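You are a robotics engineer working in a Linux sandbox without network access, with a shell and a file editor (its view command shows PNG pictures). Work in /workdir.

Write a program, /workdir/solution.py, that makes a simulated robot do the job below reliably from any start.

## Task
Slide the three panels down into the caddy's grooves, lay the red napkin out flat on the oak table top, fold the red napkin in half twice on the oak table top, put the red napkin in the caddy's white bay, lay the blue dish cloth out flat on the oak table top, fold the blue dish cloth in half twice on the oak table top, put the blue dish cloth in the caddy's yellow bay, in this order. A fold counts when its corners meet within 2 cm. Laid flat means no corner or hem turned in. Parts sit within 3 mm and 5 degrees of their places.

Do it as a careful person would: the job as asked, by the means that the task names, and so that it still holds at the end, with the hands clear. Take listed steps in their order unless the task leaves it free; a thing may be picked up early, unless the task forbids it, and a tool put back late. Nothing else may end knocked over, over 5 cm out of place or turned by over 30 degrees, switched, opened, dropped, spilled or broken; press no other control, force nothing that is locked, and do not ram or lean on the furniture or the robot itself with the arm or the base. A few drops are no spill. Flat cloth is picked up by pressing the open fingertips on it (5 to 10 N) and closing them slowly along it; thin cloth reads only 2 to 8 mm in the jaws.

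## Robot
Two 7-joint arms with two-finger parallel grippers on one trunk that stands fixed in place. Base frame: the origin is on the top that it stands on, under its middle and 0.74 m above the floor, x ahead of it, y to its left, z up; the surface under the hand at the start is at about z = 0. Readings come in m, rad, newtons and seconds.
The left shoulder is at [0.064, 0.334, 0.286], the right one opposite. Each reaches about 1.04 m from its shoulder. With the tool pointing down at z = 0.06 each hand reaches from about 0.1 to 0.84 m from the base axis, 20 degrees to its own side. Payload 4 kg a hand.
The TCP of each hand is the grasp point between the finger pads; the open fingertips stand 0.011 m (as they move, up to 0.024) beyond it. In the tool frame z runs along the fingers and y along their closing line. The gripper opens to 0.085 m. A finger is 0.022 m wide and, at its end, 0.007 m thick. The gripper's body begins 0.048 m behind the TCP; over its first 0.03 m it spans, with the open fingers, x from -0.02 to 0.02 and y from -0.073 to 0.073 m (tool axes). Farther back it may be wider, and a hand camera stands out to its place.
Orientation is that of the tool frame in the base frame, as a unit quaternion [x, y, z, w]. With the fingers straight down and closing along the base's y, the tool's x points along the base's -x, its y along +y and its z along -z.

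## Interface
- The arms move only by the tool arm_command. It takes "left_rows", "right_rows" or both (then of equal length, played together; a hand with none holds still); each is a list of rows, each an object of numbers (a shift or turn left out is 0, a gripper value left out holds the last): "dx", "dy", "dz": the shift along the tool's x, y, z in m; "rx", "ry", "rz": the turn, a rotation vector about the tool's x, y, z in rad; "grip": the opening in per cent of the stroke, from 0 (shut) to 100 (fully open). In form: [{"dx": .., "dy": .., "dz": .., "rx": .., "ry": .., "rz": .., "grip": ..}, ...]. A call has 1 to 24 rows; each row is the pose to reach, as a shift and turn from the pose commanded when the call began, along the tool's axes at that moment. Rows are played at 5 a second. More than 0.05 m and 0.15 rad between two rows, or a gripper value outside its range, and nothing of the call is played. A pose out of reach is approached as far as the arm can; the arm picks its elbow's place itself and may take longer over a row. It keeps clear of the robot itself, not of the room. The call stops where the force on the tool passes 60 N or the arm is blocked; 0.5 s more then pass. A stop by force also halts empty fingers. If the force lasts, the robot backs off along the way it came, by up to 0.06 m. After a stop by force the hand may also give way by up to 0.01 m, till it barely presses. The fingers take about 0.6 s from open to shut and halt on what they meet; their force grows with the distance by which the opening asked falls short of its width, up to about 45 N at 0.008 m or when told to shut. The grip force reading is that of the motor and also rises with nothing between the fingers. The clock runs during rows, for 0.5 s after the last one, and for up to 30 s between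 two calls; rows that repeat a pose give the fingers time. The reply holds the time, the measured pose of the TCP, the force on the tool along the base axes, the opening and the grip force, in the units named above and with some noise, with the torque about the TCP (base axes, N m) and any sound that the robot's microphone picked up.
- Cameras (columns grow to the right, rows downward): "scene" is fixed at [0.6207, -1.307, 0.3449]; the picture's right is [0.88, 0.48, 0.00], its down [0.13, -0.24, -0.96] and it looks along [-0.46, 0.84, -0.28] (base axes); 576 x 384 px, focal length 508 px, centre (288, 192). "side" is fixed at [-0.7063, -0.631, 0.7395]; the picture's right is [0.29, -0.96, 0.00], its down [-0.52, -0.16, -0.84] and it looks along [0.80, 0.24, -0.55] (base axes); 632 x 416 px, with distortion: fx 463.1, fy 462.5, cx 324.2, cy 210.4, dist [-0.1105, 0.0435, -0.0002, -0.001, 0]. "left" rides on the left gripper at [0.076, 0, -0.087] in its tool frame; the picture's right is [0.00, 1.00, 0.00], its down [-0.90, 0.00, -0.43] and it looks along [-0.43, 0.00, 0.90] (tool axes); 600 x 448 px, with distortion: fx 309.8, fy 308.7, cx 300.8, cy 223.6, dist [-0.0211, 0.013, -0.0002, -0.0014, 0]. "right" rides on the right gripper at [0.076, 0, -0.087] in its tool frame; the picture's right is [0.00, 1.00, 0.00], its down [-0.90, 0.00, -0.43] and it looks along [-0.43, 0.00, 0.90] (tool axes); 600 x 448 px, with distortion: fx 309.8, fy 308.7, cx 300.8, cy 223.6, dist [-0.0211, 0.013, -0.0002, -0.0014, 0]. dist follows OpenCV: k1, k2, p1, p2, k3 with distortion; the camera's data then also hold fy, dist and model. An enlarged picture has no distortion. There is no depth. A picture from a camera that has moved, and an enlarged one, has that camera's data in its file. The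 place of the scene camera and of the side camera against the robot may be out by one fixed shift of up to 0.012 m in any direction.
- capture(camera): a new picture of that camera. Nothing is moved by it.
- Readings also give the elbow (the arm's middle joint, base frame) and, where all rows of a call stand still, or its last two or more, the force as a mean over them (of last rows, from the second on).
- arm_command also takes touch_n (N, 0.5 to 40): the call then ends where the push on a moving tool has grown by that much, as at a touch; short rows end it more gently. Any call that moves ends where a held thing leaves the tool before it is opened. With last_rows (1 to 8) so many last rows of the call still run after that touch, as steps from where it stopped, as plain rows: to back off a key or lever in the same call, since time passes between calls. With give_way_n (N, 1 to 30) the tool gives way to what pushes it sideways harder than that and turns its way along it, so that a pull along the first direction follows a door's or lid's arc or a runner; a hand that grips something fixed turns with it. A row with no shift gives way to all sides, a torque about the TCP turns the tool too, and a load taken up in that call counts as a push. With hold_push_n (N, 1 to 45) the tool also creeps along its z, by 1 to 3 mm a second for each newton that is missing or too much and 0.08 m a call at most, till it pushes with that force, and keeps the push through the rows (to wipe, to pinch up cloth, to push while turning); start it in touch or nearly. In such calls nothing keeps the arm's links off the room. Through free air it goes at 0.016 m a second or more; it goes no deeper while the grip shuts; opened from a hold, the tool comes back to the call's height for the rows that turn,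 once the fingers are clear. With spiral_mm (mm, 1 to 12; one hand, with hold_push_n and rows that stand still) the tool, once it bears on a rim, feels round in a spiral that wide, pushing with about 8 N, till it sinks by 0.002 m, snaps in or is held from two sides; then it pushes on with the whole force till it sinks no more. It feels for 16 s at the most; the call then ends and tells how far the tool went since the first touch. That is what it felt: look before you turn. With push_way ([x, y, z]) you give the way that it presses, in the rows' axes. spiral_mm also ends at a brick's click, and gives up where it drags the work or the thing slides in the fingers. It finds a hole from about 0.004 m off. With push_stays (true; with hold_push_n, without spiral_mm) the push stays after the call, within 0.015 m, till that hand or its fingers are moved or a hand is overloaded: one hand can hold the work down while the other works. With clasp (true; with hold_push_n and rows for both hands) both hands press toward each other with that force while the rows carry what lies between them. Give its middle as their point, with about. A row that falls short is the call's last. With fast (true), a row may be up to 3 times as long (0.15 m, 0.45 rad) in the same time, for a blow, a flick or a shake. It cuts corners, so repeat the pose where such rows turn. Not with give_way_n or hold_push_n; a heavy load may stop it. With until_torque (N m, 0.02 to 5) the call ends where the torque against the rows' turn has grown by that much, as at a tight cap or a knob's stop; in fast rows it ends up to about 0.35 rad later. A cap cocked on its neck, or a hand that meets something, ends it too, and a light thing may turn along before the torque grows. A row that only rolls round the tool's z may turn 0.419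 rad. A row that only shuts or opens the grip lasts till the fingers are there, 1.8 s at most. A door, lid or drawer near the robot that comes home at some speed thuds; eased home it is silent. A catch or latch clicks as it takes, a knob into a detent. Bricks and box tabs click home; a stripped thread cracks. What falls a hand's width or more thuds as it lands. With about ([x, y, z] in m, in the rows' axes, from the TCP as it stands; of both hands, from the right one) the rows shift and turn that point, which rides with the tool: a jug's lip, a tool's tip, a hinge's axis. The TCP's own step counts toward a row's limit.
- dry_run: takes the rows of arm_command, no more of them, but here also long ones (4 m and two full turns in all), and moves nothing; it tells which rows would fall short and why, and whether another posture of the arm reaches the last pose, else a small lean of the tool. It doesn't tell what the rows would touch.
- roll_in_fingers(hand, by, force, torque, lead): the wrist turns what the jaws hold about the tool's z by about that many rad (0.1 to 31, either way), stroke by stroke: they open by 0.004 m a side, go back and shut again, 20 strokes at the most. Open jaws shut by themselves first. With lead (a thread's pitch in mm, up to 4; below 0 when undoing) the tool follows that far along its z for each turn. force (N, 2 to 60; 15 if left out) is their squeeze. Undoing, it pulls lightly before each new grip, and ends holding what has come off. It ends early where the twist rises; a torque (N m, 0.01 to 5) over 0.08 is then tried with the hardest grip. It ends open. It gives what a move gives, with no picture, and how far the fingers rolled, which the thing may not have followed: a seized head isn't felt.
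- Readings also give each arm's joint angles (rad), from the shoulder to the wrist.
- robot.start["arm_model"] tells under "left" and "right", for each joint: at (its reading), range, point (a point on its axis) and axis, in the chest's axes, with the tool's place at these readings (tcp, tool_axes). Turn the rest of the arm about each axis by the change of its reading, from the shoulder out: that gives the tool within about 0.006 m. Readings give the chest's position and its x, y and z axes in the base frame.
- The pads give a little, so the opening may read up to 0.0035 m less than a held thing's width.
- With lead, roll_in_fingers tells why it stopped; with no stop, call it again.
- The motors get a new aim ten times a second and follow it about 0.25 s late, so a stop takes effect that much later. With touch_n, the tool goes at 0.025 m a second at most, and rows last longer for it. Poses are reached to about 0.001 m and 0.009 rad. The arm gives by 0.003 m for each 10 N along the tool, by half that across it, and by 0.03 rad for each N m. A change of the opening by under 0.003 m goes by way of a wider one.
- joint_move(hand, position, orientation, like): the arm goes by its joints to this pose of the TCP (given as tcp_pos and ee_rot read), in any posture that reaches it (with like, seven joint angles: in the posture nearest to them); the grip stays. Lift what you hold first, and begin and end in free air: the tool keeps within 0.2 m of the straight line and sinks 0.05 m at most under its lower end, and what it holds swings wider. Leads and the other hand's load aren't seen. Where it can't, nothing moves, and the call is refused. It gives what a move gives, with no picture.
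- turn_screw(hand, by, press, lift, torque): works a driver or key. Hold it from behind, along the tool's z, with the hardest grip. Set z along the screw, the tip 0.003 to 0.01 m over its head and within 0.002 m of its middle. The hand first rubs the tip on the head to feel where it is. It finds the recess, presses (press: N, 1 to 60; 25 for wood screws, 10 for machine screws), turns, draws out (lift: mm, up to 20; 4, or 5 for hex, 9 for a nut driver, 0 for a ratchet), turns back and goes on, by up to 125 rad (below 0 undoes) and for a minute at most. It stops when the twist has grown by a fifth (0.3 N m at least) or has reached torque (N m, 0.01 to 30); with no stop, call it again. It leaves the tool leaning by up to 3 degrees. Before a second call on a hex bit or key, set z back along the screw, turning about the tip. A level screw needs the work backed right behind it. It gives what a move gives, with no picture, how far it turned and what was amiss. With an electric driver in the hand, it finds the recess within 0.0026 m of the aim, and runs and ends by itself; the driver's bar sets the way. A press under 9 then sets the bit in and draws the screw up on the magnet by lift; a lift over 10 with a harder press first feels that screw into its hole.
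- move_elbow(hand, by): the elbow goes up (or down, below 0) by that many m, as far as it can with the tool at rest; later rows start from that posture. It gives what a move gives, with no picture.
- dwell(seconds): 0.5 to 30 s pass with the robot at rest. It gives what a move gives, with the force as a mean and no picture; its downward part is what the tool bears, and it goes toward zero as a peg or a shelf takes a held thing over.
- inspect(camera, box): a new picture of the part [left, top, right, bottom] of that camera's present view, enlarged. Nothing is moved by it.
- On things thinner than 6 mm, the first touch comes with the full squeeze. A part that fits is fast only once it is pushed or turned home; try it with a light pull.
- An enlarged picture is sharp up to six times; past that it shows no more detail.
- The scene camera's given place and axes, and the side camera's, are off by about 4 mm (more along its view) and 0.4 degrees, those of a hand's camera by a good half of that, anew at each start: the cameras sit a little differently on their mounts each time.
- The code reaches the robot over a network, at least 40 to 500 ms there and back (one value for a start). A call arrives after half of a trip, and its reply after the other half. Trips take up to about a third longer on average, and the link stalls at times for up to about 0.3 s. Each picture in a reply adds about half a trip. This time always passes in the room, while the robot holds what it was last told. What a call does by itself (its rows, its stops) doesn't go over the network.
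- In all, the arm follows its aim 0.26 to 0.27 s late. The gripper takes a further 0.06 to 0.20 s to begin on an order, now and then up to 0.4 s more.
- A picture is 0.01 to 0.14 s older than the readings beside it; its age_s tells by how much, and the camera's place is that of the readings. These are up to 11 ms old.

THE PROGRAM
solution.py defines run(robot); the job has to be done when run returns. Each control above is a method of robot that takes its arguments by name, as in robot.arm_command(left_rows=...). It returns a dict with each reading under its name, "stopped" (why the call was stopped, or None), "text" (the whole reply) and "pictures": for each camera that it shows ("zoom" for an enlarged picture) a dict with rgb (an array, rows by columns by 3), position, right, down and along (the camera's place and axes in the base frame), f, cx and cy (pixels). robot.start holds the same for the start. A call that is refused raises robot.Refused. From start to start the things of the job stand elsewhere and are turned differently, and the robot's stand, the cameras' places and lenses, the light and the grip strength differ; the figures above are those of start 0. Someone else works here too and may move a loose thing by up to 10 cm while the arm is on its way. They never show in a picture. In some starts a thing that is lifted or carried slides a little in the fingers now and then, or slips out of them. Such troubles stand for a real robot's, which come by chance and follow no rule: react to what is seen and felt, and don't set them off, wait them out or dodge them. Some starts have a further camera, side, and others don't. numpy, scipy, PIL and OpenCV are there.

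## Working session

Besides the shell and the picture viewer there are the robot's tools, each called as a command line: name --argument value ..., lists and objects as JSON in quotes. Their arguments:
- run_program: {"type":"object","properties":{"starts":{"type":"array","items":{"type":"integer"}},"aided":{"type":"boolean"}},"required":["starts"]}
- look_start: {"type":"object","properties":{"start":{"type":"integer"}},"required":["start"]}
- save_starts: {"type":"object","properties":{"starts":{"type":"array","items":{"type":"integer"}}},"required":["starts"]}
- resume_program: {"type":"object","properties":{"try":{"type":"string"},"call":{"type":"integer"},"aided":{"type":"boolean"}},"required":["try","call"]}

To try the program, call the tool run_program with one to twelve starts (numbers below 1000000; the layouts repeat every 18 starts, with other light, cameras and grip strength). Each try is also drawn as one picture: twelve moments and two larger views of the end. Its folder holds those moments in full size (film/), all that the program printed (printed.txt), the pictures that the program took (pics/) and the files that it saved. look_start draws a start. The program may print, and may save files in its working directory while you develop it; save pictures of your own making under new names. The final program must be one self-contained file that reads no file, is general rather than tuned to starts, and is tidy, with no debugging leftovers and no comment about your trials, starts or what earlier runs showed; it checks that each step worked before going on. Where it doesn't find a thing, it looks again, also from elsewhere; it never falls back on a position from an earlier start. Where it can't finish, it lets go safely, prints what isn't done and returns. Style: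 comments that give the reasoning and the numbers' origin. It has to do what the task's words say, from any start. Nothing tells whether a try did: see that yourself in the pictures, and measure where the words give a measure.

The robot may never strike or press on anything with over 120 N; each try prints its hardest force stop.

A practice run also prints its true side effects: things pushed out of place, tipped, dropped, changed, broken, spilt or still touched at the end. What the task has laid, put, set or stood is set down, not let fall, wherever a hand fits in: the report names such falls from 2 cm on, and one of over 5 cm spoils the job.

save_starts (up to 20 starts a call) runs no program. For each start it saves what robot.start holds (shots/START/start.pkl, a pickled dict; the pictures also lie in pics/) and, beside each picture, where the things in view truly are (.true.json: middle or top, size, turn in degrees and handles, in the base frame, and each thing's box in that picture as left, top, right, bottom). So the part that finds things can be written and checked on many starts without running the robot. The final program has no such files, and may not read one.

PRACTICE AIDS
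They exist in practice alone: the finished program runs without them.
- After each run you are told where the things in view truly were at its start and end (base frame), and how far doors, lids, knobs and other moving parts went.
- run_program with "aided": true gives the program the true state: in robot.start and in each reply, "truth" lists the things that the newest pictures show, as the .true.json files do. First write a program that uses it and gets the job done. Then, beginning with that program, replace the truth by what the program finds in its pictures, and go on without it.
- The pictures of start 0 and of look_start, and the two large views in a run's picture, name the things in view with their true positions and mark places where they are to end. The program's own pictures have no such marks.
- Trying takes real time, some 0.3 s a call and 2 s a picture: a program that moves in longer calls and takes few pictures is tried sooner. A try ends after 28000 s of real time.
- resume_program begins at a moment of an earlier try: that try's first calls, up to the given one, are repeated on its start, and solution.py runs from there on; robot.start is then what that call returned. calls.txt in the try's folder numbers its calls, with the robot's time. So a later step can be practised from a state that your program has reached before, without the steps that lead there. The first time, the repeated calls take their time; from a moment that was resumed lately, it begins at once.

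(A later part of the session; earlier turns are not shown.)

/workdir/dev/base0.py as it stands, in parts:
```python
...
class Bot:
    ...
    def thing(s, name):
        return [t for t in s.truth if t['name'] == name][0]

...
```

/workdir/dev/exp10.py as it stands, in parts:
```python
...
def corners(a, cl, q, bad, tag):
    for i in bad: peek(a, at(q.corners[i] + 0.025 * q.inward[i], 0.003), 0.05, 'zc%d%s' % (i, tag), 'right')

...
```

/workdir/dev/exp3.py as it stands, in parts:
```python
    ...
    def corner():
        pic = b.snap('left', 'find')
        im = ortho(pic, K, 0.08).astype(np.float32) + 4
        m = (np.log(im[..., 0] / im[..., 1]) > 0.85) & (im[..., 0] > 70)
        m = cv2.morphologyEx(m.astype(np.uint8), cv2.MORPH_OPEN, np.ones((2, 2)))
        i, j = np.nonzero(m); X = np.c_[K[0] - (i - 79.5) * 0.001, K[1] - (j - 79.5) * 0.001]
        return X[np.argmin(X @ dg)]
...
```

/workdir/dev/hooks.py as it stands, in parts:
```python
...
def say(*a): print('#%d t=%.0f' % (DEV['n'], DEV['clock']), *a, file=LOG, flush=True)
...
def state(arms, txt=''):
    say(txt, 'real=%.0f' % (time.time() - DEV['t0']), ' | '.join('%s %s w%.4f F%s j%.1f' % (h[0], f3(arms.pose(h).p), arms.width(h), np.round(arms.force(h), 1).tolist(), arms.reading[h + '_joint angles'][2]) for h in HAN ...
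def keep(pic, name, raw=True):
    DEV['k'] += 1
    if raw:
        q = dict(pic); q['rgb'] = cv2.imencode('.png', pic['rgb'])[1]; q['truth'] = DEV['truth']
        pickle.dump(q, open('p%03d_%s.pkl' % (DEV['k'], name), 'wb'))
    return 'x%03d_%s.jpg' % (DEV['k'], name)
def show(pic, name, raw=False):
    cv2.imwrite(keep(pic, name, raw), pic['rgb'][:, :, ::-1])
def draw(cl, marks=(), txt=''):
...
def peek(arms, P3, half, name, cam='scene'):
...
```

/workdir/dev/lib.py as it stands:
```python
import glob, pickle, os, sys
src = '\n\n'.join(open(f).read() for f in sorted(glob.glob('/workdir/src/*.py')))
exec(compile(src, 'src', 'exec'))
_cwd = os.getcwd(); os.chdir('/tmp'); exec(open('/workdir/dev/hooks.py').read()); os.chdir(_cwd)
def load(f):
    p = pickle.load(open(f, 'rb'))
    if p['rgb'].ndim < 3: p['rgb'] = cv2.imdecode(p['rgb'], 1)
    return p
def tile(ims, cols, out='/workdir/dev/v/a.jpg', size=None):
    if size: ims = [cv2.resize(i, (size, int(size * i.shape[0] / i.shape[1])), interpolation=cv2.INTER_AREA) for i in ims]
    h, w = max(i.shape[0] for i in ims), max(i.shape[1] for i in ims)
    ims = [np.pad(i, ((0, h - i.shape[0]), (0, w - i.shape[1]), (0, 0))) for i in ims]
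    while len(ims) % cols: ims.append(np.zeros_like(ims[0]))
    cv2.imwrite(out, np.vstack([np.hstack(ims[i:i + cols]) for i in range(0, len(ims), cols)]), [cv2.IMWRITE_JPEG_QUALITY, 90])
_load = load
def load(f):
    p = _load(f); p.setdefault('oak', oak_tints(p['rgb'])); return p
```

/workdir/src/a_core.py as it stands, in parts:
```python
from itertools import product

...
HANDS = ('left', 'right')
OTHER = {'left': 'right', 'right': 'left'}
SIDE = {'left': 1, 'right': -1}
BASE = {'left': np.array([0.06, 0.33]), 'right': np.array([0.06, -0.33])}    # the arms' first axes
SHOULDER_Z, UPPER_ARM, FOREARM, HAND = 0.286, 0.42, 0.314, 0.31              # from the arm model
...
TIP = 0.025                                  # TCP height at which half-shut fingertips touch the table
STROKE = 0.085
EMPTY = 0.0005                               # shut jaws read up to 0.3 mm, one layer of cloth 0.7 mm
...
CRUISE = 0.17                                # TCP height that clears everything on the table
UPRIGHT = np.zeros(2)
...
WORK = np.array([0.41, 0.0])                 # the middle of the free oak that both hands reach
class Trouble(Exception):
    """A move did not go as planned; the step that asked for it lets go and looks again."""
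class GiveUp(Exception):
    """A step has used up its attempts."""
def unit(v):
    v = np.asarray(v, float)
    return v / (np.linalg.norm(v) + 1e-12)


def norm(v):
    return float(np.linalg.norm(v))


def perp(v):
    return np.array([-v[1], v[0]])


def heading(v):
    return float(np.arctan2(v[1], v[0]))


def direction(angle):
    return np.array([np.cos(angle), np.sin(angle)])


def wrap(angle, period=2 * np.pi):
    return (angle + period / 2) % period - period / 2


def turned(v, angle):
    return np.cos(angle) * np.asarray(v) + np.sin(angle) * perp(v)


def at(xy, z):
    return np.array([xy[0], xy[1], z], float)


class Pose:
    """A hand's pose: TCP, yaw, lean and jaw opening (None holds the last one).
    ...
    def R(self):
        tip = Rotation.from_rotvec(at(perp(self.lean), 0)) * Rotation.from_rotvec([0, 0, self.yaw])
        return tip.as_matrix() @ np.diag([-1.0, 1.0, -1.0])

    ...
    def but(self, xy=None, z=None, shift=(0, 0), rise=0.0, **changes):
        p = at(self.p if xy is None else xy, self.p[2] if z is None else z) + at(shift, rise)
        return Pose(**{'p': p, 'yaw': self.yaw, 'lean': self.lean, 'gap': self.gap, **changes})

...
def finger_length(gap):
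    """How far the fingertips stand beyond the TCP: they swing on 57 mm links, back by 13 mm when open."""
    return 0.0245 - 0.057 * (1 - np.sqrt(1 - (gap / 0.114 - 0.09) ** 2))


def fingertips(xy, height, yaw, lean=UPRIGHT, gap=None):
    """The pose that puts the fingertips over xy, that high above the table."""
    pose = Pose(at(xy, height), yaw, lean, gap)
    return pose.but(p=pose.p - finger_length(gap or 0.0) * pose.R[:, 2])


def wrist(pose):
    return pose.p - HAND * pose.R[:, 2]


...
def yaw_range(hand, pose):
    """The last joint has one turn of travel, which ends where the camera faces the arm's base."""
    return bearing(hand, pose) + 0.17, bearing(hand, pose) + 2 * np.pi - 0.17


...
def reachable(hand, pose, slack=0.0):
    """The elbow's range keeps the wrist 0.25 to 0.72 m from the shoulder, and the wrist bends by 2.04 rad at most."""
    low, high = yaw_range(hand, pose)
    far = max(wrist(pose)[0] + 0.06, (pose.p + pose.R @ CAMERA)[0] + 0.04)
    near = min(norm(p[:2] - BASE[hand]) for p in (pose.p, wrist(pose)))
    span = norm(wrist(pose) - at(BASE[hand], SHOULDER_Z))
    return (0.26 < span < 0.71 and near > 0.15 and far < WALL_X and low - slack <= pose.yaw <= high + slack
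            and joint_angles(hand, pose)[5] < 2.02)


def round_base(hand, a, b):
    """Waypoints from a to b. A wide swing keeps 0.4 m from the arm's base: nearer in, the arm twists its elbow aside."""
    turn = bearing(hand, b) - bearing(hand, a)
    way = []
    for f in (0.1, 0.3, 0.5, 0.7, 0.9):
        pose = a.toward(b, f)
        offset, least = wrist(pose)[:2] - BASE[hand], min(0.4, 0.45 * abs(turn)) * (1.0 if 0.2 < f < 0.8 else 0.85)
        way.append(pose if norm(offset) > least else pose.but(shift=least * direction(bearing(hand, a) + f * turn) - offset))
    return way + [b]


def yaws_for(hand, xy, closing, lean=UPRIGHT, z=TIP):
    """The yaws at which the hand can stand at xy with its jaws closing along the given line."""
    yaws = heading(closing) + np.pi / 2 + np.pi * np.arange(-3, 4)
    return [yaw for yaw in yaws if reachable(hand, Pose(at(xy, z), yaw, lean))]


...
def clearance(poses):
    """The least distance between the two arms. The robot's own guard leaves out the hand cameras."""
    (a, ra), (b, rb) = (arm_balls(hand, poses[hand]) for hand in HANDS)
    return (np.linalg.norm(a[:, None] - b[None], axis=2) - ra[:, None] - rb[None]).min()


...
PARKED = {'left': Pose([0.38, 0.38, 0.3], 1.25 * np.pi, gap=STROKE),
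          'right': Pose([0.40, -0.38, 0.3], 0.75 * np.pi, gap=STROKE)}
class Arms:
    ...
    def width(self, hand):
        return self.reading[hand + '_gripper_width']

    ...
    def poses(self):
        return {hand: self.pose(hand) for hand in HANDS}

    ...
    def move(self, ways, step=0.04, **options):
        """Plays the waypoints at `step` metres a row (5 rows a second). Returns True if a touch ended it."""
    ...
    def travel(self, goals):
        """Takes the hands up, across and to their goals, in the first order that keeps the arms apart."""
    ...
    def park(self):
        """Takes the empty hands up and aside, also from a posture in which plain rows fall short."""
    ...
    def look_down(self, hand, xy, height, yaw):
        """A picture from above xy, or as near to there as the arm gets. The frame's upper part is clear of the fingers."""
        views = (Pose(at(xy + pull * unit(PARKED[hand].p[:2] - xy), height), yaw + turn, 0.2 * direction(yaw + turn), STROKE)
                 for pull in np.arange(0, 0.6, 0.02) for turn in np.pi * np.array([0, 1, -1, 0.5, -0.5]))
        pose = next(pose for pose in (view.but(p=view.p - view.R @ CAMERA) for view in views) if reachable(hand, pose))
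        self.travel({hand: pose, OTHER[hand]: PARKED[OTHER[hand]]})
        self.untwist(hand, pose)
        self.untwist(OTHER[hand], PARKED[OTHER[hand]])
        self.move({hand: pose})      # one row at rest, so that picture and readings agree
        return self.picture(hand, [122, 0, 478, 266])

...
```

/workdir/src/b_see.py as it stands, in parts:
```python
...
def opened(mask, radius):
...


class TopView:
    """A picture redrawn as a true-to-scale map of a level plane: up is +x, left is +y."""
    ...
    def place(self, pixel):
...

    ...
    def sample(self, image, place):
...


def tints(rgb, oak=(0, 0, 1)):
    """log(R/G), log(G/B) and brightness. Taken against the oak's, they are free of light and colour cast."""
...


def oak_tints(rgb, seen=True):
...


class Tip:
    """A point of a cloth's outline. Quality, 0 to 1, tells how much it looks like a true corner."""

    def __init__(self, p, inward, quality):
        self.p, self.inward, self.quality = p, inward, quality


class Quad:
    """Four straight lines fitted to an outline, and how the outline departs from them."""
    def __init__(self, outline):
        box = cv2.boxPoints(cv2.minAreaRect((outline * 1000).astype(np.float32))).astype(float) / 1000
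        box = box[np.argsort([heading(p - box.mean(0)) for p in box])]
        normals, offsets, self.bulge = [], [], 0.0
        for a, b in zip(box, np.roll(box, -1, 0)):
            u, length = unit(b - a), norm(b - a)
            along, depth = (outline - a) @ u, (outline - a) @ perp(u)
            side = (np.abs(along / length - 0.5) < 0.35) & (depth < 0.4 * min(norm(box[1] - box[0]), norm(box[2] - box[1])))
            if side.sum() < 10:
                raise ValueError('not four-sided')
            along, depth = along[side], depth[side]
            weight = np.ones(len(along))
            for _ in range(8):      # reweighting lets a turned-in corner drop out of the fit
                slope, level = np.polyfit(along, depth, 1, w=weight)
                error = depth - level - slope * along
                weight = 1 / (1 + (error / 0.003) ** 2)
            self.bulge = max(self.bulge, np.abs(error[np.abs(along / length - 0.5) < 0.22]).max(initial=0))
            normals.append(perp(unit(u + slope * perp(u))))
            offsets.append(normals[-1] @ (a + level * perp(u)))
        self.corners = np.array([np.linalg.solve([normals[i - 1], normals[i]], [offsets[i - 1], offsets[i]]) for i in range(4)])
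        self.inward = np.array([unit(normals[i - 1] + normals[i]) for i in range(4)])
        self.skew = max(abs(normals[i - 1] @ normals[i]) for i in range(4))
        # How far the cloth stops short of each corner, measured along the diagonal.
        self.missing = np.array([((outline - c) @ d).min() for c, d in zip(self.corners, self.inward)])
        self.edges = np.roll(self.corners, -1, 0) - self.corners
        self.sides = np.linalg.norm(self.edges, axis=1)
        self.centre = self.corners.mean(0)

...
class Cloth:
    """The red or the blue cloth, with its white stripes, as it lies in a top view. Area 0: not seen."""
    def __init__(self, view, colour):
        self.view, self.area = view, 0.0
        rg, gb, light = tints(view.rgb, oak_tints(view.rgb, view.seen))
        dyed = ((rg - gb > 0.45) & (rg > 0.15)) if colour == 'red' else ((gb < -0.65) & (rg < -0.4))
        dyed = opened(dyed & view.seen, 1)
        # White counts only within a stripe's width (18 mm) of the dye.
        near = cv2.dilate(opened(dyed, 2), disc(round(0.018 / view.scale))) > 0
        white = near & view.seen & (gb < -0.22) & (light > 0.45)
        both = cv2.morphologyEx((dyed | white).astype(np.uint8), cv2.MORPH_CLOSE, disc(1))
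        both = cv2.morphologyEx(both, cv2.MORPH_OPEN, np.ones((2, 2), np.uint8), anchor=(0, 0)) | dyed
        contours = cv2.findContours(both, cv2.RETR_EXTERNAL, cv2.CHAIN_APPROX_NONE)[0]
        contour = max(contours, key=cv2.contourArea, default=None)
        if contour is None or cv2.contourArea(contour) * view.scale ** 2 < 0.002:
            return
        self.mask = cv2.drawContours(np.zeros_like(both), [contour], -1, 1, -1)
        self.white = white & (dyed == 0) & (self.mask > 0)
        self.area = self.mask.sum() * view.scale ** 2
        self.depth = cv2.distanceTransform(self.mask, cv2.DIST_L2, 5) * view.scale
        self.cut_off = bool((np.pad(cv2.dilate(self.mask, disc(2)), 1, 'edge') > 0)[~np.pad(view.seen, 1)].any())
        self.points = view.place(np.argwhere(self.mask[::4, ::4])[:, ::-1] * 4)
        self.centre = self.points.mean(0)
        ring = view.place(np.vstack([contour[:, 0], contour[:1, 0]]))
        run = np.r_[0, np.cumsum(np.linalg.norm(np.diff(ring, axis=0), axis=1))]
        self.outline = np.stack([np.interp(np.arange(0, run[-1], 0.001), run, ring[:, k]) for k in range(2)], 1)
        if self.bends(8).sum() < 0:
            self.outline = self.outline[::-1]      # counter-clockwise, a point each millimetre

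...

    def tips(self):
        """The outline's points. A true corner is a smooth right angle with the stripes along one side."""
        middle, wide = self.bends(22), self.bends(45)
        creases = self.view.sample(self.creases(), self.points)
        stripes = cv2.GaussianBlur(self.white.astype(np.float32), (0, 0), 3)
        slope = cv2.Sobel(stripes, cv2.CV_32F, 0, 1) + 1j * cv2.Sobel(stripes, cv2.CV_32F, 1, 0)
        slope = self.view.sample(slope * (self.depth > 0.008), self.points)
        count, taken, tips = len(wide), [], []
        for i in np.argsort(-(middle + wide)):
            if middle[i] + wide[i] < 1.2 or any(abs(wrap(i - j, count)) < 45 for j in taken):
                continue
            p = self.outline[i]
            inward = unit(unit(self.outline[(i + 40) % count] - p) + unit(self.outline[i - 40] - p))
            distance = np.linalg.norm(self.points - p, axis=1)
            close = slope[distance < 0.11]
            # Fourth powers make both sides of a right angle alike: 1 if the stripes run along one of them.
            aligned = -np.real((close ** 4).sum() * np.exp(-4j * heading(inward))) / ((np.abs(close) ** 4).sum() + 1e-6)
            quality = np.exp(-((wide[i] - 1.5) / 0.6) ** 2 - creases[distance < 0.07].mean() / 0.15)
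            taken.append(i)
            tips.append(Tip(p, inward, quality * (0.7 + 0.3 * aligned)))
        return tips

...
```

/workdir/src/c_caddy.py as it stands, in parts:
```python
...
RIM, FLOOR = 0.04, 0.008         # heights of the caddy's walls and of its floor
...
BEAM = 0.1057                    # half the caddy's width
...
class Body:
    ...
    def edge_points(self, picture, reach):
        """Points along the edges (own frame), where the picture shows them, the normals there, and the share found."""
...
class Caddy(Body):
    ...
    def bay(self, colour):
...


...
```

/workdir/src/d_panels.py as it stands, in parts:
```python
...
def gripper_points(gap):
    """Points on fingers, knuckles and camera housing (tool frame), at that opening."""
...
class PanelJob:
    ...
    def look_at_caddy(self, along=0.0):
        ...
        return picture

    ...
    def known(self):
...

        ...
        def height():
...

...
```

```bash
cd /workdir; cp src/e_cloth.py dev/e_cloth_old.py; python3 - <<'E'
def sub(f, a, b):
    s = open(f).read(); assert s.count(a) == 1, (f, a, s.count(a)); open(f, 'w').write(s.replace(a, b))
A, B = 'src/a_core.py', 'src/b_see.py'
sub(A, "        views = (Pose(at(xy + pull * unit(PARKED[hand].p[:2] - xy), height), yaw + turn, 0.2 * direction(yaw + turn), STROKE)",
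 "        gap = None if hand in self.holding() else STROKE\n        views = (Pose(at(xy + pull * unit(PARKED[hand].p[:2] - xy), height), yaw + turn, 0.2 * direction(yaw + turn), gap)")
sub(A, "near > 0.15", "near > 0.13")
sub(A, "def round_base(", '''def ease(hand, pose):
    """How far the wrist is from the end of its reach, and from where the arm starts to twist."""
    return min(0.71 - norm(wrist(pose) - at(BASE[hand], SHOULDER_Z)), norm(wrist(pose)[:2] - BASE[hand]) - 0.25)


def round_base(''')
sub(B, """        self.missing = np.array([((outline - c) @ d).min() for c, d in zip(self.corners, self.inward)])
""", """        depths = [(outline - c) @ d for c, d in zip(self.corners, self.inward)]
        self.missing = np.array([depth.min() for depth in depths])
        # The width of each corner's last 3 mm: 6 mm and some blur for a right angle, far more for a turned-in one.
        self.blunt = np.array([np.ptp(outline[depth < depth.min() + 0.003] @ perp(d)) for depth, d in zip(depths, self.inward)])
""")
sub(B, '''class Tip:''', '''def dye_mask(rgb, oak, colour):
    rg, gb, _ = tints(rgb, oak)
    return ((rg - gb > 0.45) & (rg > 0.15)) if colour == 'red' else ((gb < -0.65) & (rg < -0.4))


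class Tip:''')
sub(B, """        rg, gb, light = tints(view.rgb, oak_tints(view.rgb, view.seen))
        dyed = ((rg - gb > 0.45) & (rg > 0.15)) if colour == 'red' else ((gb < -0.65) & (rg < -0.4))
        dyed = opened(dyed & view.seen, 1)
""", """        oak = oak_tints(view.rgb, view.seen)
        _, gb, light = tints(view.rgb, oak)
        dyed = opened(dye_mask(view.rgb, oak, colour) & view.seen, 1)
""")
sub(B, """        stripes = cv2.GaussianBlur(self.white.astype(np.float32), (0, 0), 3)
        slope = cv2.Sobel(stripes, cv2.CV_32F, 0, 1) + 1j * cv2.Sobel(stripes, cv2.CV_32F, 1, 0)
        slope = self.view.sample(slope * (self.depth > 0.008), self.points)
""", """        slope = self.stripe_normals()
""")
sub(B, """    def tips(self):""", '''    def stripe_normals(self):
        """For each of the points a complex number that lies across the stripe there, and is 0 away from stripes."""
        stripes = cv2.GaussianBlur(self.white.astype(np.float32), (0, 0), 3)
        slope = cv2.Sobel(stripes, cv2.CV_32F, 0, 1) + 1j * cv2.Sobel(stripes, cv2.CV_32F, 1, 0)
        return self.view.sample(slope * (self.depth > 0.008), self.points)

    def stripes(self):
        """The way the stripes run."""
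        return perp(direction(np.angle((self.stripe_normals() ** 2).sum()) / 2))

    def tips(self):''')
E
cat > src/e_cloth.py <<'E'
# ---------------------------------------------------------------------------------------------
# Cloth
# ---------------------------------------------------------------------------------------------

CLOTH = 0.275                    # a cloth's side, measured in pictures
PINCH = 0.05                     # the opening from which a pinch starts
TABLE = ((0.41, 0.0), (0.37, 0.25), (0.35, -0.8), (0.45, -0.42), (0.15, -0.6), (0.15, 0.0), (0.1, -0.85))      # views of all of it
ASIDE = {hand: PARKED[hand].but(shift=0.1 * SIDE[hand] * Y) for hand in HANDS}      # out of the other arm's way


def turned_in(quad):
    """The corners that do not lie out. Bowed hems leave true corners up to 9 mm short of the fitted ones."""
    return np.flatnonzero((quad.missing > 0.011) | (quad.missing > 0.006) & (quad.blunt > 0.014))


def neat_folds(cloth):
    """0 for a cloth that lies flat, 1 or 2 if it is neatly halved that often, else None."""
    quad = cloth.quad()
    if quad is None:
        return None
    short, long = np.sort(quad.sides).reshape(2, 2)
    if short.min() > CLOTH - 0.01 and quad.bulge < 0.005 and not len(turned_in(quad)):
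        return 0
    # Corners 20 mm apart would make the folded cloth 10 mm wider.
    if short.max() < CLOTH / 2 + 0.012 and short.min() > CLOTH / 2 - 0.015 and quad.bulge < 0.008 and np.abs(quad.missing).max() < 0.015:
        return 1 if long.min() > CLOTH - 0.012 else 2 if long.max() < CLOTH / 2 + 0.018 else None
    return None


class ClothJob:
    """Lays one cloth flat, folds it twice and puts it away."""

    def __init__(self, arms, panels, colour):
        self.arms, self.panels, self.colour = arms, panels, colour
        self.place = WORK            # where the cloth should be
        self.folds = -1              # the folds seen since it last lay flat; -1 till then
        self.spines = []             # the side of the cloth that each fold is on
        self.let_go_at, self.strokes = [], []
        self.widest, self.stalls, self.lifts = 0.0, 0, 0
        self.dice = np.random.default_rng(0)

    # Looking

    def view(self, xy):
        far = abs(xy[1]) > 0.5
        picture = self.arms.look_down('left' if xy[1] > 0.15 else 'right', xy, 0.5 if far else 0.6, np.pi / 2 if far else np.pi)
        cloth = Cloth(TopView(picture, xy, 0.27), self.colour)
        cloth.name = keep(picture, self.colour + DEV.pop('tag', '')); draw(cloth)  #DEV
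        return cloth

    def look(self):
        """The cloth from above: where it should be, else anywhere on the table."""
        for xy in (self.place, *TABLE):
            cloth = self.view(np.array(xy))
            for _ in range(2):
                if cloth.area and cloth.cut_off:
                    cloth = self.view(cloth.centre)
            if cloth.area and not cloth.cut_off:
                return cloth
            if (cloth.area or xy is TABLE[-1]) and self.unhook():
                raise Trouble('the cloth hung on a finger')
            if cloth.area:
                return cloth
        raise GiveUp('it is not to be seen')

    def hooked(self, hand):
        """Whether the dye shows just beyond the shut fingers at two places further apart than the cloth is wide."""
        for xy in (ASIDE[hand].p, WORK):
            self.arms.travel({hand: Pose(at(xy, 0.42), np.pi, gap=0.0), OTHER[hand]: ASIDE[OTHER[hand]]})
            picture = self.arms.picture(hand, [220, 190, 380, 310])
            if dye_mask(picture['rgb'], picture['oak'], self.colour).mean() < 0.1:
                return False
        return True

    def unhook(self):
        """Now and then the cloth stays caught on an open finger. The other hand holds it down, to pull it off."""
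        hand = next(filter(self.hooked, HANDS), None)
        if hand is not None:
            side, pin = SIDE[hand] * Y, fingertips(WORK, 0, np.pi, gap=0.0)
            self.arms.move({hand: [Pose(at(WORK - 0.15 * side, 0.38), np.pi), Pose(at(WORK + 0.17 * side, 0.04), np.pi)]})
            self.arms.travel({OTHER[hand]: pin.but(rise=0.05), hand: self.arms.pose(hand)})
            self.touch_down({OTHER[hand]: pin})
            self.arms.move({OTHER[hand]: [self.arms.pose(OTHER[hand])] * 5}, hold_push_n=10, push_stays=True)
            self.arms.move({hand: PARKED[hand]}, step=0.02)
        return hand is not None

    # Taking hold and letting go

    def touch_down(self, poses):
        """From free air down to the table, gently for the last centimetre."""
        self.arms.move({h: p.but(rise=0.011) for h, p in poses.items()}, step=0.02)
        self.arms.move({h: p.but(rise=-0.012) for h, p in poses.items()}, step=0.004, touch_n=3)

    def pinch(self, poses, toward=UPRIGHT, steps=5):
        """Presses the open fingertips on the cloth and shuts them slowly. With `toward`, that finger stays put."""
        self.touch_down(poses)
        now = self.arms.poses()
        self.arms.move({h: [now[h].but(shift=toward * p.gap / 2 * (1 - f), rise=finger_length(p.gap * f) - finger_length(p.gap), gap=p.gap * f)
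                            for f in (1, *np.linspace(1, 0, steps + 1), 0)] for h, p in poses.items()}, hold_push_n=7)
        state(self.arms, 'pinched')  #DEV
        if any(self.arms.width(hand) < EMPTY for hand in poses):
            raise Trouble('a pinch missed')

    def hover(self, poses, height=0.04):
        """Takes the hands over their poses; a hand without one goes aside."""
        idle = {hand: ASIDE[hand].but(yaw=np.clip(self.arms.pose(hand).yaw, 1.0, 5.0)) for hand in HANDS}
        self.arms.travel({**idle, **{hand: pose.but(rise=height) for hand, pose in poses.items()}})

    def let_go(self, hands, gap=0.03):
        now = self.arms.poses()
        self.let_go_at = [now[hand].p[:2] for hand in hands]
        self.arms.move({h: [now[h].but(gap=gap * f) for f in (0.33, 0.67, 1, 1)] + [now[h].but(z=max(now[h].p[2], CRUISE), gap=gap)]
                        for h in hands})

    def free_hands(self):
        """After trouble: a cloth that still hangs from a hand is laid on the work place."""
        holding = self.arms.holding()
        keeps = [hand for hand in holding if self.arms.pose(hand).p[2] > 0.07][:1]
        if holding != keeps:
            self.let_go([hand for hand in holding if hand not in keeps])
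        for hand in keeps:
            self.trail(hand)
        self.arms.park()

    # Laying flat

    def trail(self, hand):
        """Draws the cloth that hangs from one hand across the work place, which shakes out the heap."""
        yaw, side = np.clip(self.arms.pose(hand).yaw, 0.4 * np.pi, 1.55 * np.pi), SIDE[hand] * Y
        self.hover({hand: Pose(at(WORK + 0.2 * side, 0.4), yaw)}, 0.0)
        self.arms.move({hand: Pose(at(WORK - 0.18 * side, 0.032), yaw)}, step=0.035)
        self.let_go([hand], PINCH)

    def pinch_at(self, hand, xy, closing):
        """The pinch at xy, on the table or a bay's floor, if the hand reaches it clear of caddy, panels and stand."""
        around = [self.panels.caddy, self.panels.stand] + self.panels.known()
        ground = min(self.panels.caddy.height(xy), FLOOR)
        for lean in np.outer((0, 0.25, 0.45), unit(xy - BASE[hand])):
            for yaw in sorted(yaws_for(hand, xy, closing, lean), key=lambda yaw: abs(yaw - np.pi)):
                pose = fingertips(xy, ground, yaw, lean, PINCH)
                body = pose.p + gripper_points(PINCH + 0.01) @ pose.R.T
                heights = np.max([thing.height(body[:, :2]) for thing in around if thing], 0)
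                if abs(unit(lean) @ closing) < 0.3 and not (heights > np.maximum(body[:, 2], ground)).any():
                    return pose
        return None

    def drag_out(self, cloth):
        """Takes the cloth by its best corner, or else anywhere, and trails it over the work place."""
        # With both fingers on the cloth, a pinch takes the top layer alone; that undoes a fold.
        inset = 0.021 + 0.03 * (self.stalls and self.dice.random() < 0.5)
        spots = [(tip.quality + 8 * cloth.view.sample(cloth.depth, tip.p + 0.06 * tip.inward) + (0.1 + 0.3 * bool(self.stalls)) * self.dice.random(),
                  tip.p + inset * tip.inward, tip.inward) for tip in cloth.tips()]
        spots += [(cloth.view.sample(cloth.depth, xy) - 1, xy, direction(self.dice.uniform(0, np.pi)))
                  for xy in self.dice.choice(cloth.points, 200)]
        hands = sorted(HANDS, key=lambda hand: norm(cloth.centre - BASE[hand]))
        grips = ((hand, self.pinch_at(hand, xy, closing)) for _, xy, closing in sorted(spots, key=lambda spot: -spot[0]) for hand in hands)
        hand, grip = next((pair for pair in grips if pair[1]), (None, None))
        if grip is None:
            raise GiveUp('it lies out of reach')
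        draw(cloth, [(grip.p[:2], perp(direction(grip.yaw)), PINCH)], 'drag')  #DEV
        self.hover({hand: grip})
        self.pinch({hand: grip})
        self.place = WORK
        if self.panels.caddy.height(grip.p[:2]) and self.arms.move({hand: grip.but(z=0.12, gap=None)}, touch_n=6):
            self.let_go([hand])
            raise Trouble('the cloth is caught in the caddy')
        way = [grip.but(z=0.13, gap=None)]
        if grip.p[1] < self.panels.caddy.xy[1] - BEAM:      # round the caddy's far end, so that it neither snags nor can fall in
            lane = max(0.52, self.panels.caddy.xy[0] + 0.34)
            yaw = np.clip(grip.yaw, 0.4 * np.pi, 1.55 * np.pi)
            way += [Pose([lane - 0.09, -0.76, 0.28], yaw), Pose([lane, -0.6, 0.33], yaw), Pose([lane, -0.35, 0.38], yaw)]
        self.arms.move({hand: way})
        self.trail(hand)

    def corner_pairs(self, cloth):
        """Pairs of tips, best first: a hem's length apart, with all the cloth to one side of them."""
        tips, pairs = cloth.tips(), []
        # What the fingers just held is often still bunched; what hung free has opened. Chance gets out of ruts.
        scores = [0.5 * tip.quality - 0.15 * any(norm(tip.p - p) < 0.06 for p in self.let_go_at)
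                  + min(0.03 * self.lifts, 0.2) * self.dice.random() for tip in tips]
        for (a, first), (b, second) in combinations(zip(tips, scores), 2):
            length = norm(a.p - b.p) / CLOTH
            aside = (cloth.points - a.p) @ perp(unit(a.p - b.p))
            astride = min((aside > 0.01).mean(), (aside < -0.01).mean())
            if 0.5 < length < 1.3:
                pairs.append((min(length, 0.95) - 4 * max(0, length - 1.04) - 2.5 * astride + first + second, a, b))
        return [pair[1:] for pair in sorted(pairs, key=lambda pair: -pair[0])]

    @staticmethod
    def lifting_rows(grips, body, flip):
        """Up from two pinches to where the cloth hangs free, turning the line between the hands to y.

        `body` is the side, +x or -x, to which the cloth would then lie from the hands."""
        middle, half = (grips['left'].p + grips['right'].p)[:2] / 2, (grips['left'].p - grips['right'].p)[:2] / 2
        turn = wrap(np.pi / 2 - heading(half))
        start, count = WORK + (-body if flip else body) * 0.18 * X, int(max(9 + 4 * flip, abs(turn) / 0.1 + 4))
        ways, twist = {}, 0.0
        for hand, grip in grips.items():
            ranges = np.array([yaw_range(hand, Pose(at(WORK + (x, 0.12 * SIDE[hand]), 0), 0)) for x in (-0.18, 0.18)])
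            wanted = grip.yaw + turn + flip * body * SIDE[hand] * np.pi / 2      # the corners must point to the new side
            yaw = np.clip(wanted, ranges[:, 0].max(), ranges[:, 1].min())
            ways[hand], twist = [], twist + abs(yaw - wanted)
            for i in range(1, count + 1):
                done = max(0, (i - 3) / (count - 3))
                xy = middle + (start - middle) * i / count + SIDE[hand] * 0.96 * turned(half, turn * done)
                ways[hand].append(Pose(at(xy, TIP + 0.32 * min(1, i / 8)), grip.yaw + (yaw - grip.yaw) * done))
        return ways, abs(turn), twist

    def plan_lift(self, cloth, a, b, flip):
        """The cheapest way to take two tips in two hands, as (grips, rows), or None."""
        plans = []
        for left, right in ((a, b), (b, a)):
            body = -np.sign((cloth.centre - left.p) @ perp(left.p - right.p))
            choices = [[fingertips(tip.p + 0.021 * tip.inward, 0, yaw, gap=PINCH) for yaw in yaws_for(hand, tip.p + 0.021 * tip.inward, tip.inward)]
                       for hand, tip in zip(HANDS, (left, right))]
            for pair in product(*choices):
                grips = dict(zip(HANDS, pair))
                ways, turn, twist = self.lifting_rows(grips, body, flip)
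                if turn < 2.1 and all(reachable(h, pose, 0.1) for h in HANDS for pose in ways[h][2::3]):
                    stages = [grips, {h: grips[h].but(z=CRUISE) for h in HANDS}] + [{h: ways[h][i] for h in HANDS} for i in (3, 6, -1)]
                    room = min(map(clearance, stages))
                    plans += [(0.5 * turn + 2 * twist + 20 * max(0, 0.05 - room), grips, ways)] * int(room > 0.015)
        return min(plans, key=lambda plan: plan[0])[1:] if plans else None

    def spread(self, cloth, flip):
        """Lifts the cloth by two corners, draws the hem taut and lays it down trailing, with `flip` on its other face."""
        arms, self.lifts = self.arms, self.lifts + 1
        plan = next(filter(None, (self.plan_lift(cloth, a, b, flip) for a, b in self.corner_pairs(cloth)[:4])), None)
        if plan is None:
            return self.drag_out(cloth)
        grips, ways = plan
        draw(cloth, [(g.p[:2], perp(direction(g.yaw)), PINCH) for g in grips.values()], 'flip' * flip)  #DEV
        self.hover(grips)
        self.pinch(grips)
        self.place, start = WORK, ways['left'][-1].p[0]
        arms.move(ways, step=0.048)
        if not arms.move({h: ways[h][-1].but(xy=(start, WORK[1] + SIDE[h] * 0.17)) for h in HANDS}, step=0.004, touch_n=2):
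            raise Trouble('a corner has slipped')
        now, way = arms.poses(), np.sign(WORK[0] - start)
        half = (now['left'].p[1] - now['right'].p[1]) / 2 - 0.003
        path = ((-0.18, 0.285), (0.075, 0.025), (0.105, 0.02), (0.115, 0.007))      # 45 degrees down, so it rolls out without slack
        arms.move({h: [fingertips(WORK + (way * x, SIDE[h] * half), z, now[h].yaw) for x, z in path] for h in HANDS}, step=0.03)
        self.let_go(HANDS)

    def iron(self, corner, inward, missing, stroke):
        """One finger pins the cloth on its diagonal while the other opens toward the corner.

        To 'plough', it starts behind a flap that lies on top and skims 2 mm high, which turns the flap
        out. To 'draw', it starts on the cloth next to the tip and pulls the last bend straight."""
        if stroke == 'plough':
            reach = min(2 * missing + 0.026, 0.086)
            steps = [(gap, 0.002) for gap in np.linspace(0.012, reach - 0.006, int(reach / 0.006) - 2)] + [(reach - 0.006, 0.0)]
        else:
            reach = min(missing + 0.052, 0.09)
            first = reach - missing - 0.012
            steps = [(gap, 0.0005) for gap in np.linspace(first, min(first + missing, 0.083), int(missing / 0.004) + 2)]
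        pin, plans = corner + (reach + 0.0035) * inward, []      # a fingertip's middle is 3.5 mm from its pad
        for hand in HANDS:
            for yaw in yaws_for(hand, pin, inward):
                way = [fingertips(pin - (gap / 2 + 0.0035) * inward, (gap / 2 + 0.007) * high / (gap + 0.007), yaw,
                                  high / (gap + 0.007) * inward, gap) for gap, high in steps]
                now = self.arms.pose(hand)
                if all(reachable(hand, pose) for pose in way):
                    plans.append((abs(yaw - now.yaw) + 10 * norm(now.p[:2] - pin) - 10 * SIDE[hand] * (pin - WORK)[1], hand, way))
        if not plans:
            raise Trouble('the corner is out of reach')
        _, hand, way = min(plans, key=lambda plan: plan[0])
        self.hover({hand: way[0]})
        self.touch_down({hand: way[0]})
        rise = self.arms.pose(hand).p[2] - way[0].p[2]
        self.arms.move({hand: [pose.but(rise=rise) for pose in way[:1] + way + way[-1:] * 2]}, hold_push_n=5)
        self.arms.move({hand: [self.arms.pose(hand).but(rise=rise) for rise in (0.01, 0.055)]}, step=0.03)

    def flatten(self, cloth):
        """One step toward flat. The corners that were held end tucked under; flipped, they curl up and can be ironed out."""
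        quad, strokes, self.strokes = cloth.quad(), self.strokes, []
        if strokes and quad is not None and cloth.area > 0.8 * CLOTH ** 2 and len(turned_in(quad)):
            DEV['tag'] = strokes[0]  #DEV
            for i in turned_in(quad):
                self.iron(quad.corners[i], quad.inward[i], quad.missing[i], strokes[0])
            self.strokes = strokes[1:]
            return
        wide = quad is not None and cloth.area > 0.85 * CLOTH ** 2
        self.stalls = 0 if wide or cloth.area > self.widest + 0.004 else self.stalls + 1
        self.widest = cloth.area if wide else max(self.widest, cloth.area)
        if norm(cloth.centre - WORK) > 0.2 or self.stalls % 3 == 2:
            DEV['tag'] = 'drag'  #DEV
            self.drag_out(cloth)
        else:
            DEV['tag'] = 'flip' if wide else 'spread'  #DEV
            self.spread(cloth, wide)
            self.strokes = ['plough', 'draw'] * wide

    # Folding

    @staticmethod
    def plan_fold(quad, line, insets):
        """Both hands on the fold line, that far in from its two ends, and their path: (grips, lifts, lays, way) or None."""
        line, breadth, length = quad.axis(line)
        top, offsets = length / 2 + 0.025, {1: breadth / 2 - insets[0], -1: breadth / 2 - insets[1]}
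        splay = max(0.0, 0.46 - 3.5 * sum(offsets.values()))      # close together, the wrists must lean apart
        plans = []
        for end in (1, -1):      # the end that the left hand takes
            out = {h: end * SIDE[h] * line for h in HANDS}
            arm = {h: offsets[end * SIDE[h]] * out[h] for h in HANDS}
            for yaws in product(*(yaws_for(h, quad.centre + arm[h], perp(line), splay * out[h]) for h in HANDS)):
                yaw = dict(zip(HANDS, yaws))

                def hands(centre, z, turn=0.0, lean=UPRIGHT, gap=None):
                    return {h: fingertips(centre + turned(arm[h], turn), z, yaw[h] + turn, splay * turned(out[h], turn) + lean, gap) for h in HANDS}
                grips = hands(quad.centre, 0, gap=PINCH)
                for way in map(direction, np.arange(16) * np.pi / 8 if clearance(grips) > 0.012 else []):
                    turn = wrap(heading(way) - heading(perp(line)), np.pi)
                    start = WORK - 0.13 * way
                    lifts = [hands(quad.centre + f * (start - quad.centre), top, f * turn) for f in np.linspace(0, 1, 5)]
                    lays = [hands(start + x * way, z, turn, lean * way) for x, z, lean in ((0.01, top - 0.03, 0), (0.14, 0.019, 0.5), (0.17, 0.013, 0.5))]
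                    stages = [grips] + lifts[::2] + lays
                    if all(reachable(h, stage[h]) for stage in stages for h in HANDS):
                        room = min(map(clearance, stages))
                        margin = min(ease(h, stage[h]) for stage in stages for h in HANDS)
                        plans += [(min(room, 0.04) + min(margin, 0.06) - 0.015 * abs(turn), grips, lifts, lays, way, room, margin, turn)] * int(room > 0.012)
        return max(plans, key=lambda plan: plan[0])[1:] if plans else None

    def fold(self, cloth, line, insets=(0.022, 0.022), in_turn=False):
        """Lifts the cloth by its fold line, so that the halves hang even, and lays it down trailing."""
        plan = self.plan_fold(cloth.quad(), line, insets)
        if plan is None:
            self.folds = -1
            return self.spread(cloth, False)
        grips, lifts, lays, way, room, margin, turn = plan
        draw(cloth, [(g.p[:2], perp(direction(g.yaw)), PINCH) for g in grips.values()], 'r%.0f e%.0f t%.0f w%.0f' % (1e3 * room, 1e3 * margin, np.degrees(turn), np.degrees(heading(way))))  #DEV
        self.hover(grips)
        if in_turn:
            first = max(HANDS, key=lambda hand: grips[hand].p[:2] @ line)
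            self.arms.move({h: grips[h].but(rise=0.011 if h == first else 0.007) for h in HANDS}, step=0.02)
            self.pinch({first: grips[first]}, steps=8)
            self.arms.move({first: self.arms.pose(first).but(rise=0.025)}, step=0.01)
            peek(self.arms, at(cloth.centre, 0.03), 0.12, 'ztent')  #DEV
            self.pinch({OTHER[first]: grips[OTHER[first]]}, steps=8)
        else:
            self.pinch(grips, steps=8)
        self.arms.move({h: [stage[h] for stage in lifts] for h in HANDS}, step=0.03)
        state(self.arms, 'lifted'); peek(self.arms, (self.arms.pose('left').p + self.arms.pose('right').p) / 2 - [0, 0, 0.09], 0.16, 'zhang')  #DEV
        self.arms.move({h: [stage[h] for stage in lays] for h in HANDS}, step=0.02)
        # Opened a little, the rear finger tips the pinched ridge forward on its way out.
        self.arms.move({h: [pose.but(gap=0.013), pose.but(gap=0.021), pose.but(shift=0.035 * way, rise=0.03),
                            pose.but(shift=0.035 * way, z=CRUISE, lean=lifts[-1][h].lean)] for h, pose in lays[-1].items()}, step=0.02)
        self.spines = [turned(spine, turn) for spine in self.spines[:self.folds]] + [way]

    # Putting away

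    def put_away(self, cloth):
        """Scoops up the side with the two folded edges, which keeps all four layers in register, and lays it in the bay."""
        arms, quad, gap, lean = self.arms, cloth.quad(), 0.046, 0.42
        side, length, _ = quad.axis(self.spines[0])
        spot = quad.centre + (length / 2 + 0.006 - gap / 2) * side      # the outer finger starts on the oak
        hang = length - gap + 0.006

        def bay_pose(x, z, gap=None):
            """Across the caddy and away from the arm's base, with the wrist tipped that way."""
            caddy = self.panels.caddy
            way = -perp(direction(wrap(caddy.yaw, np.pi)))
            yaw = np.pi + wrap(grip.yaw + heading(way) - heading(side) - np.pi + 0.8)  - 0.8
            return fingertips(caddy.bay(self.colour) + x * way, FLOOR + z, yaw, lean * way, gap)

        # The grip from which the hand comes to stand in the bay with its camera away from the robot.
        yaws = yaws_for('right', spot, side)
        if not yaws:
            raise Trouble('the folded cloth is out of reach')
        grip = fingertips(spot, 0, min(yaws, key=lambda yaw: abs(wrap(yaw - np.pi / 2 - heading(side) - np.pi))), gap=gap)
        draw(cloth, [(spot, side, gap)])  #DEV
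        self.hover({'right': grip})
        self.pinch({'right': grip}, -side, 8)
        arms.move({'right': arms.pose('right').but(z=0.26)}, step=0.025)
        peek(arms, arms.pose('right').p - [0, 0, 0.09], 0.13, 'zcarry')  #DEV
        arms.travel({'right': bay_pose(-0.06, 0.22)})
        arms.move({'right': [bay_pose(-0.06, 0.22)] * 2})
        picture = arms.picture('right')
        show(picture, 'zhover', True); say('hover', self.panels.caddy.edge_points(picture, 4)[3])  #DEV
        if self.panels.caddy.edge_points(picture, 4)[3] < 0.3:
            self.panels.look_at_caddy()
            arms.travel({'right': bay_pose(-0.06, 0.22)})
        self.place = self.panels.caddy.bay(self.colour)
        end = hang - length / 2 + 0.005
        arms.move({'right': [bay_pose(-0.068, hang + 0.025), bay_pose(-0.068, hang + 0.003), bay_pose(end - 0.015, 0.02), bay_pose(end, 0.014)]}, step=0.015)
        state(arms, 'in bay')  #DEV
        arms.move({'right': [bay_pose(end, 0.014).but(gap=gap) for gap in (0.015, 0.028, 0.028)] + [bay_pose(end + 0.022, 0.04), bay_pose(end + 0.022, 0.15)]}, step=0.02)

    def is_put_away(self):
        return True

    def advance(self):
        """Looks, and takes the step that is due. Each fold counts only if the one before was seen to be neat."""
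        if self.place is not WORK and self.is_put_away():
            return True
        cloth = self.look()
        folds = self.neat_folds(cloth)
        self.folds = folds if folds is not None and folds <= self.folds + 1 else -1
        report(cloth, self)  #DEV
        if self.folds < 0:
            self.flatten(cloth)
        elif self.folds == 0:
            DEV['tag'] = 'fold1'  #DEV
            self.fold(cloth, cloth.stripes())
        elif self.folds == 1:
            DEV['tag'] = 'fold2'  #DEV
            self.fold(cloth, self.spines[0])
        else:
            self.put_away(cloth)
        return False

    def neat_folds(self, cloth):
        return neat_folds(cloth)

    def run(self):
        upset = False
        for _ in range(80):
            try:
                if upset:
                    self.free_hands()
                upset = False
                if self.advance():
                    return
            except Trouble as trouble:
                say('TROUBLE', trouble); state(self.arms)  #DEV
                upset = True
        raise GiveUp('it has not come to lie in its bay, neatly folded')
E
sed -i 's/^from itertools import product/from itertools import combinations, product/' src/a_core.py
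cat >> dev/hooks.py <<'E'
def report(cl, job):
    q = cl.quad(); mm = lambda v: ' '.join('%.0f' % (1000 * g) for g in v)
    say('RESULT', cl.name[1:-4], 'folds', job.folds, 'A%.0f' % (cl.area * 1e4), '' if q is None else 's %s m %s b %s g%.0f' % (mm(q.sides), mm(q.missing), mm(q.blunt), 1e3 * q.bulge))
E
cat > dev/t22.py <<'E'
exec(open('/workdir/dev/lib.py').read())
import time
class Q:
    def __init__(s, ang, a, b, c=WORK):
        u = direction(ang); s.centre = c; s.edges = np.array([u * a, perp(u) * b, -u * a, -perp(u) * b])
    axis = Quad.axis
for name, a, b, ins in (('fold1', 0.275, 0.275, (0.022, 0.022)), ('fold2', 0.137, 0.275, (0.022, 0.022)), ('fold2 44', 0.137, 0.275, (0.044, 0.022))):
    for deg in range(0, 180, 15):
        t = time.time(); p = ClothJob.plan_fold(Q(np.radians(deg), a, b), direction(np.radians(deg)), ins)
        print(name, deg, p and 'way %.0f room %.0f ease %.0f turn %.0f yaws %s' % (np.degrees(heading(p[3])), 1e3 * p[4], 1e3 * p[5], np.degrees(p[6]), [round(np.degrees(g.yaw)) for g in p[0].values()]), '%.1fs' % (time.time() - t))
E
python3 dev/t22.py
```

```text
fold1 0 way -23 room 41 ease 57 turn 67 yaws [180, 180] 1.7s
fold1 15 way -23 room 68 ease 57 turn 52 yaws [195, 195] 1.9s
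fold1 30 way -23 room 68 ease 57 turn 37 yaws [210, 210] 1.8s
fold1 45 way -23 room 68 ease 57 turn 22 yaws [225, 225] 0.5s
fold1 60 way -23 room 68 ease 57 turn 7 yaws [60, 60] 0.9s
fold1 75 way -23 room 68 ease 57 turn -8 yaws [75, 75] 0.9s
fold1 90 way 0 room 68 ease 57 turn 0 yaws [90, 90] 0.9s
fold1 105 way 23 room 68 ease 57 turn 7 yaws [105, 105] 0.9s
fold1 120 way 23 room 68 ease 57 turn -7 yaws [120, 120] 1.1s
fold1 135 way 23 room 68 ease 57 turn -23 yaws [135, 135] 0.4s
fold1 150 way 23 room 68 ease 57 turn -38 yaws [150, 150] 2.1s
fold1 165 way 23 room 68 ease 57 turn -52 yaws [165, 165] 1.8s
fold2 0 way 90 room 17 ease 40 turn 0 yaws [180, 360] 0.6s
fold2 15 way 90 room 27 ease 40 turn -15 yaws [195, 375] 0.6s
fold2 30 way 90 room 27 ease 40 turn -30 yaws [210, 390] 0.3s
fold2 45 None 0.0s
fold2 60 way -23 room 35 ease 55 turn 7 yaws [240, 60] 0.3s
fold2 75 way 0 room 35 ease 75 turn 15 yaws [255, 75] 0.3s
fold2 90 way 0 room 35 ease 75 turn 0 yaws [270, 90] 0.3s
fold2 105 way 0 room 35 ease 75 turn -15 yaws [285, 105] 0.3s
fold2 120 way 23 room 35 ease 55 turn -7 yaws [300, 120] 0.2s
fold2 135 None 0.0s
fold2 150 way -90 room 27 ease 40 turn 30 yaws [-30, 150] 0.3s
fold2 165 way -90 room 27 ease 40 turn 15 yaws [-15, 165] 0.8s
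fold2 44 0 way 90 room 31 ease 39 turn 0 yaws [180, 360] 0.8s
fold2 44 15 way 90 room 31 ease 39 turn -15 yaws [195, 375] 0.8s
fold2 44 30 way 90 room 31 ease 39 turn -30 yaws [210, 390] 0.7s
fold2 44 45 None 0.0s
fold2 44 60 way -23 room 31 ease 56 turn 7 yaws [240, 60] 0.3s
fold2 44 75 way -23 room 31 ease 56 turn -8 yaws [255, 75] 0.3s
fold2 44 90 way 0 room 31 ease 56 turn 0 yaws [270, 90] 0.3s
fold2 44 105 way 23 room 31 ease 59 turn 8 yaws [285, 105] 0.3s
fold2 44 120 way 23 room 31 ease 59 turn -7 yaws [300, 120] 0.3s
fold2 44 135 None 0.0s
fold2 44 150 way -90 room 31 ease 24 turn 30 yaws [-30, 150] 0.7s
fold2 44 165 way -90 room 31 ease 24 turn 15 yaws [-15, 165] 0.7s
```

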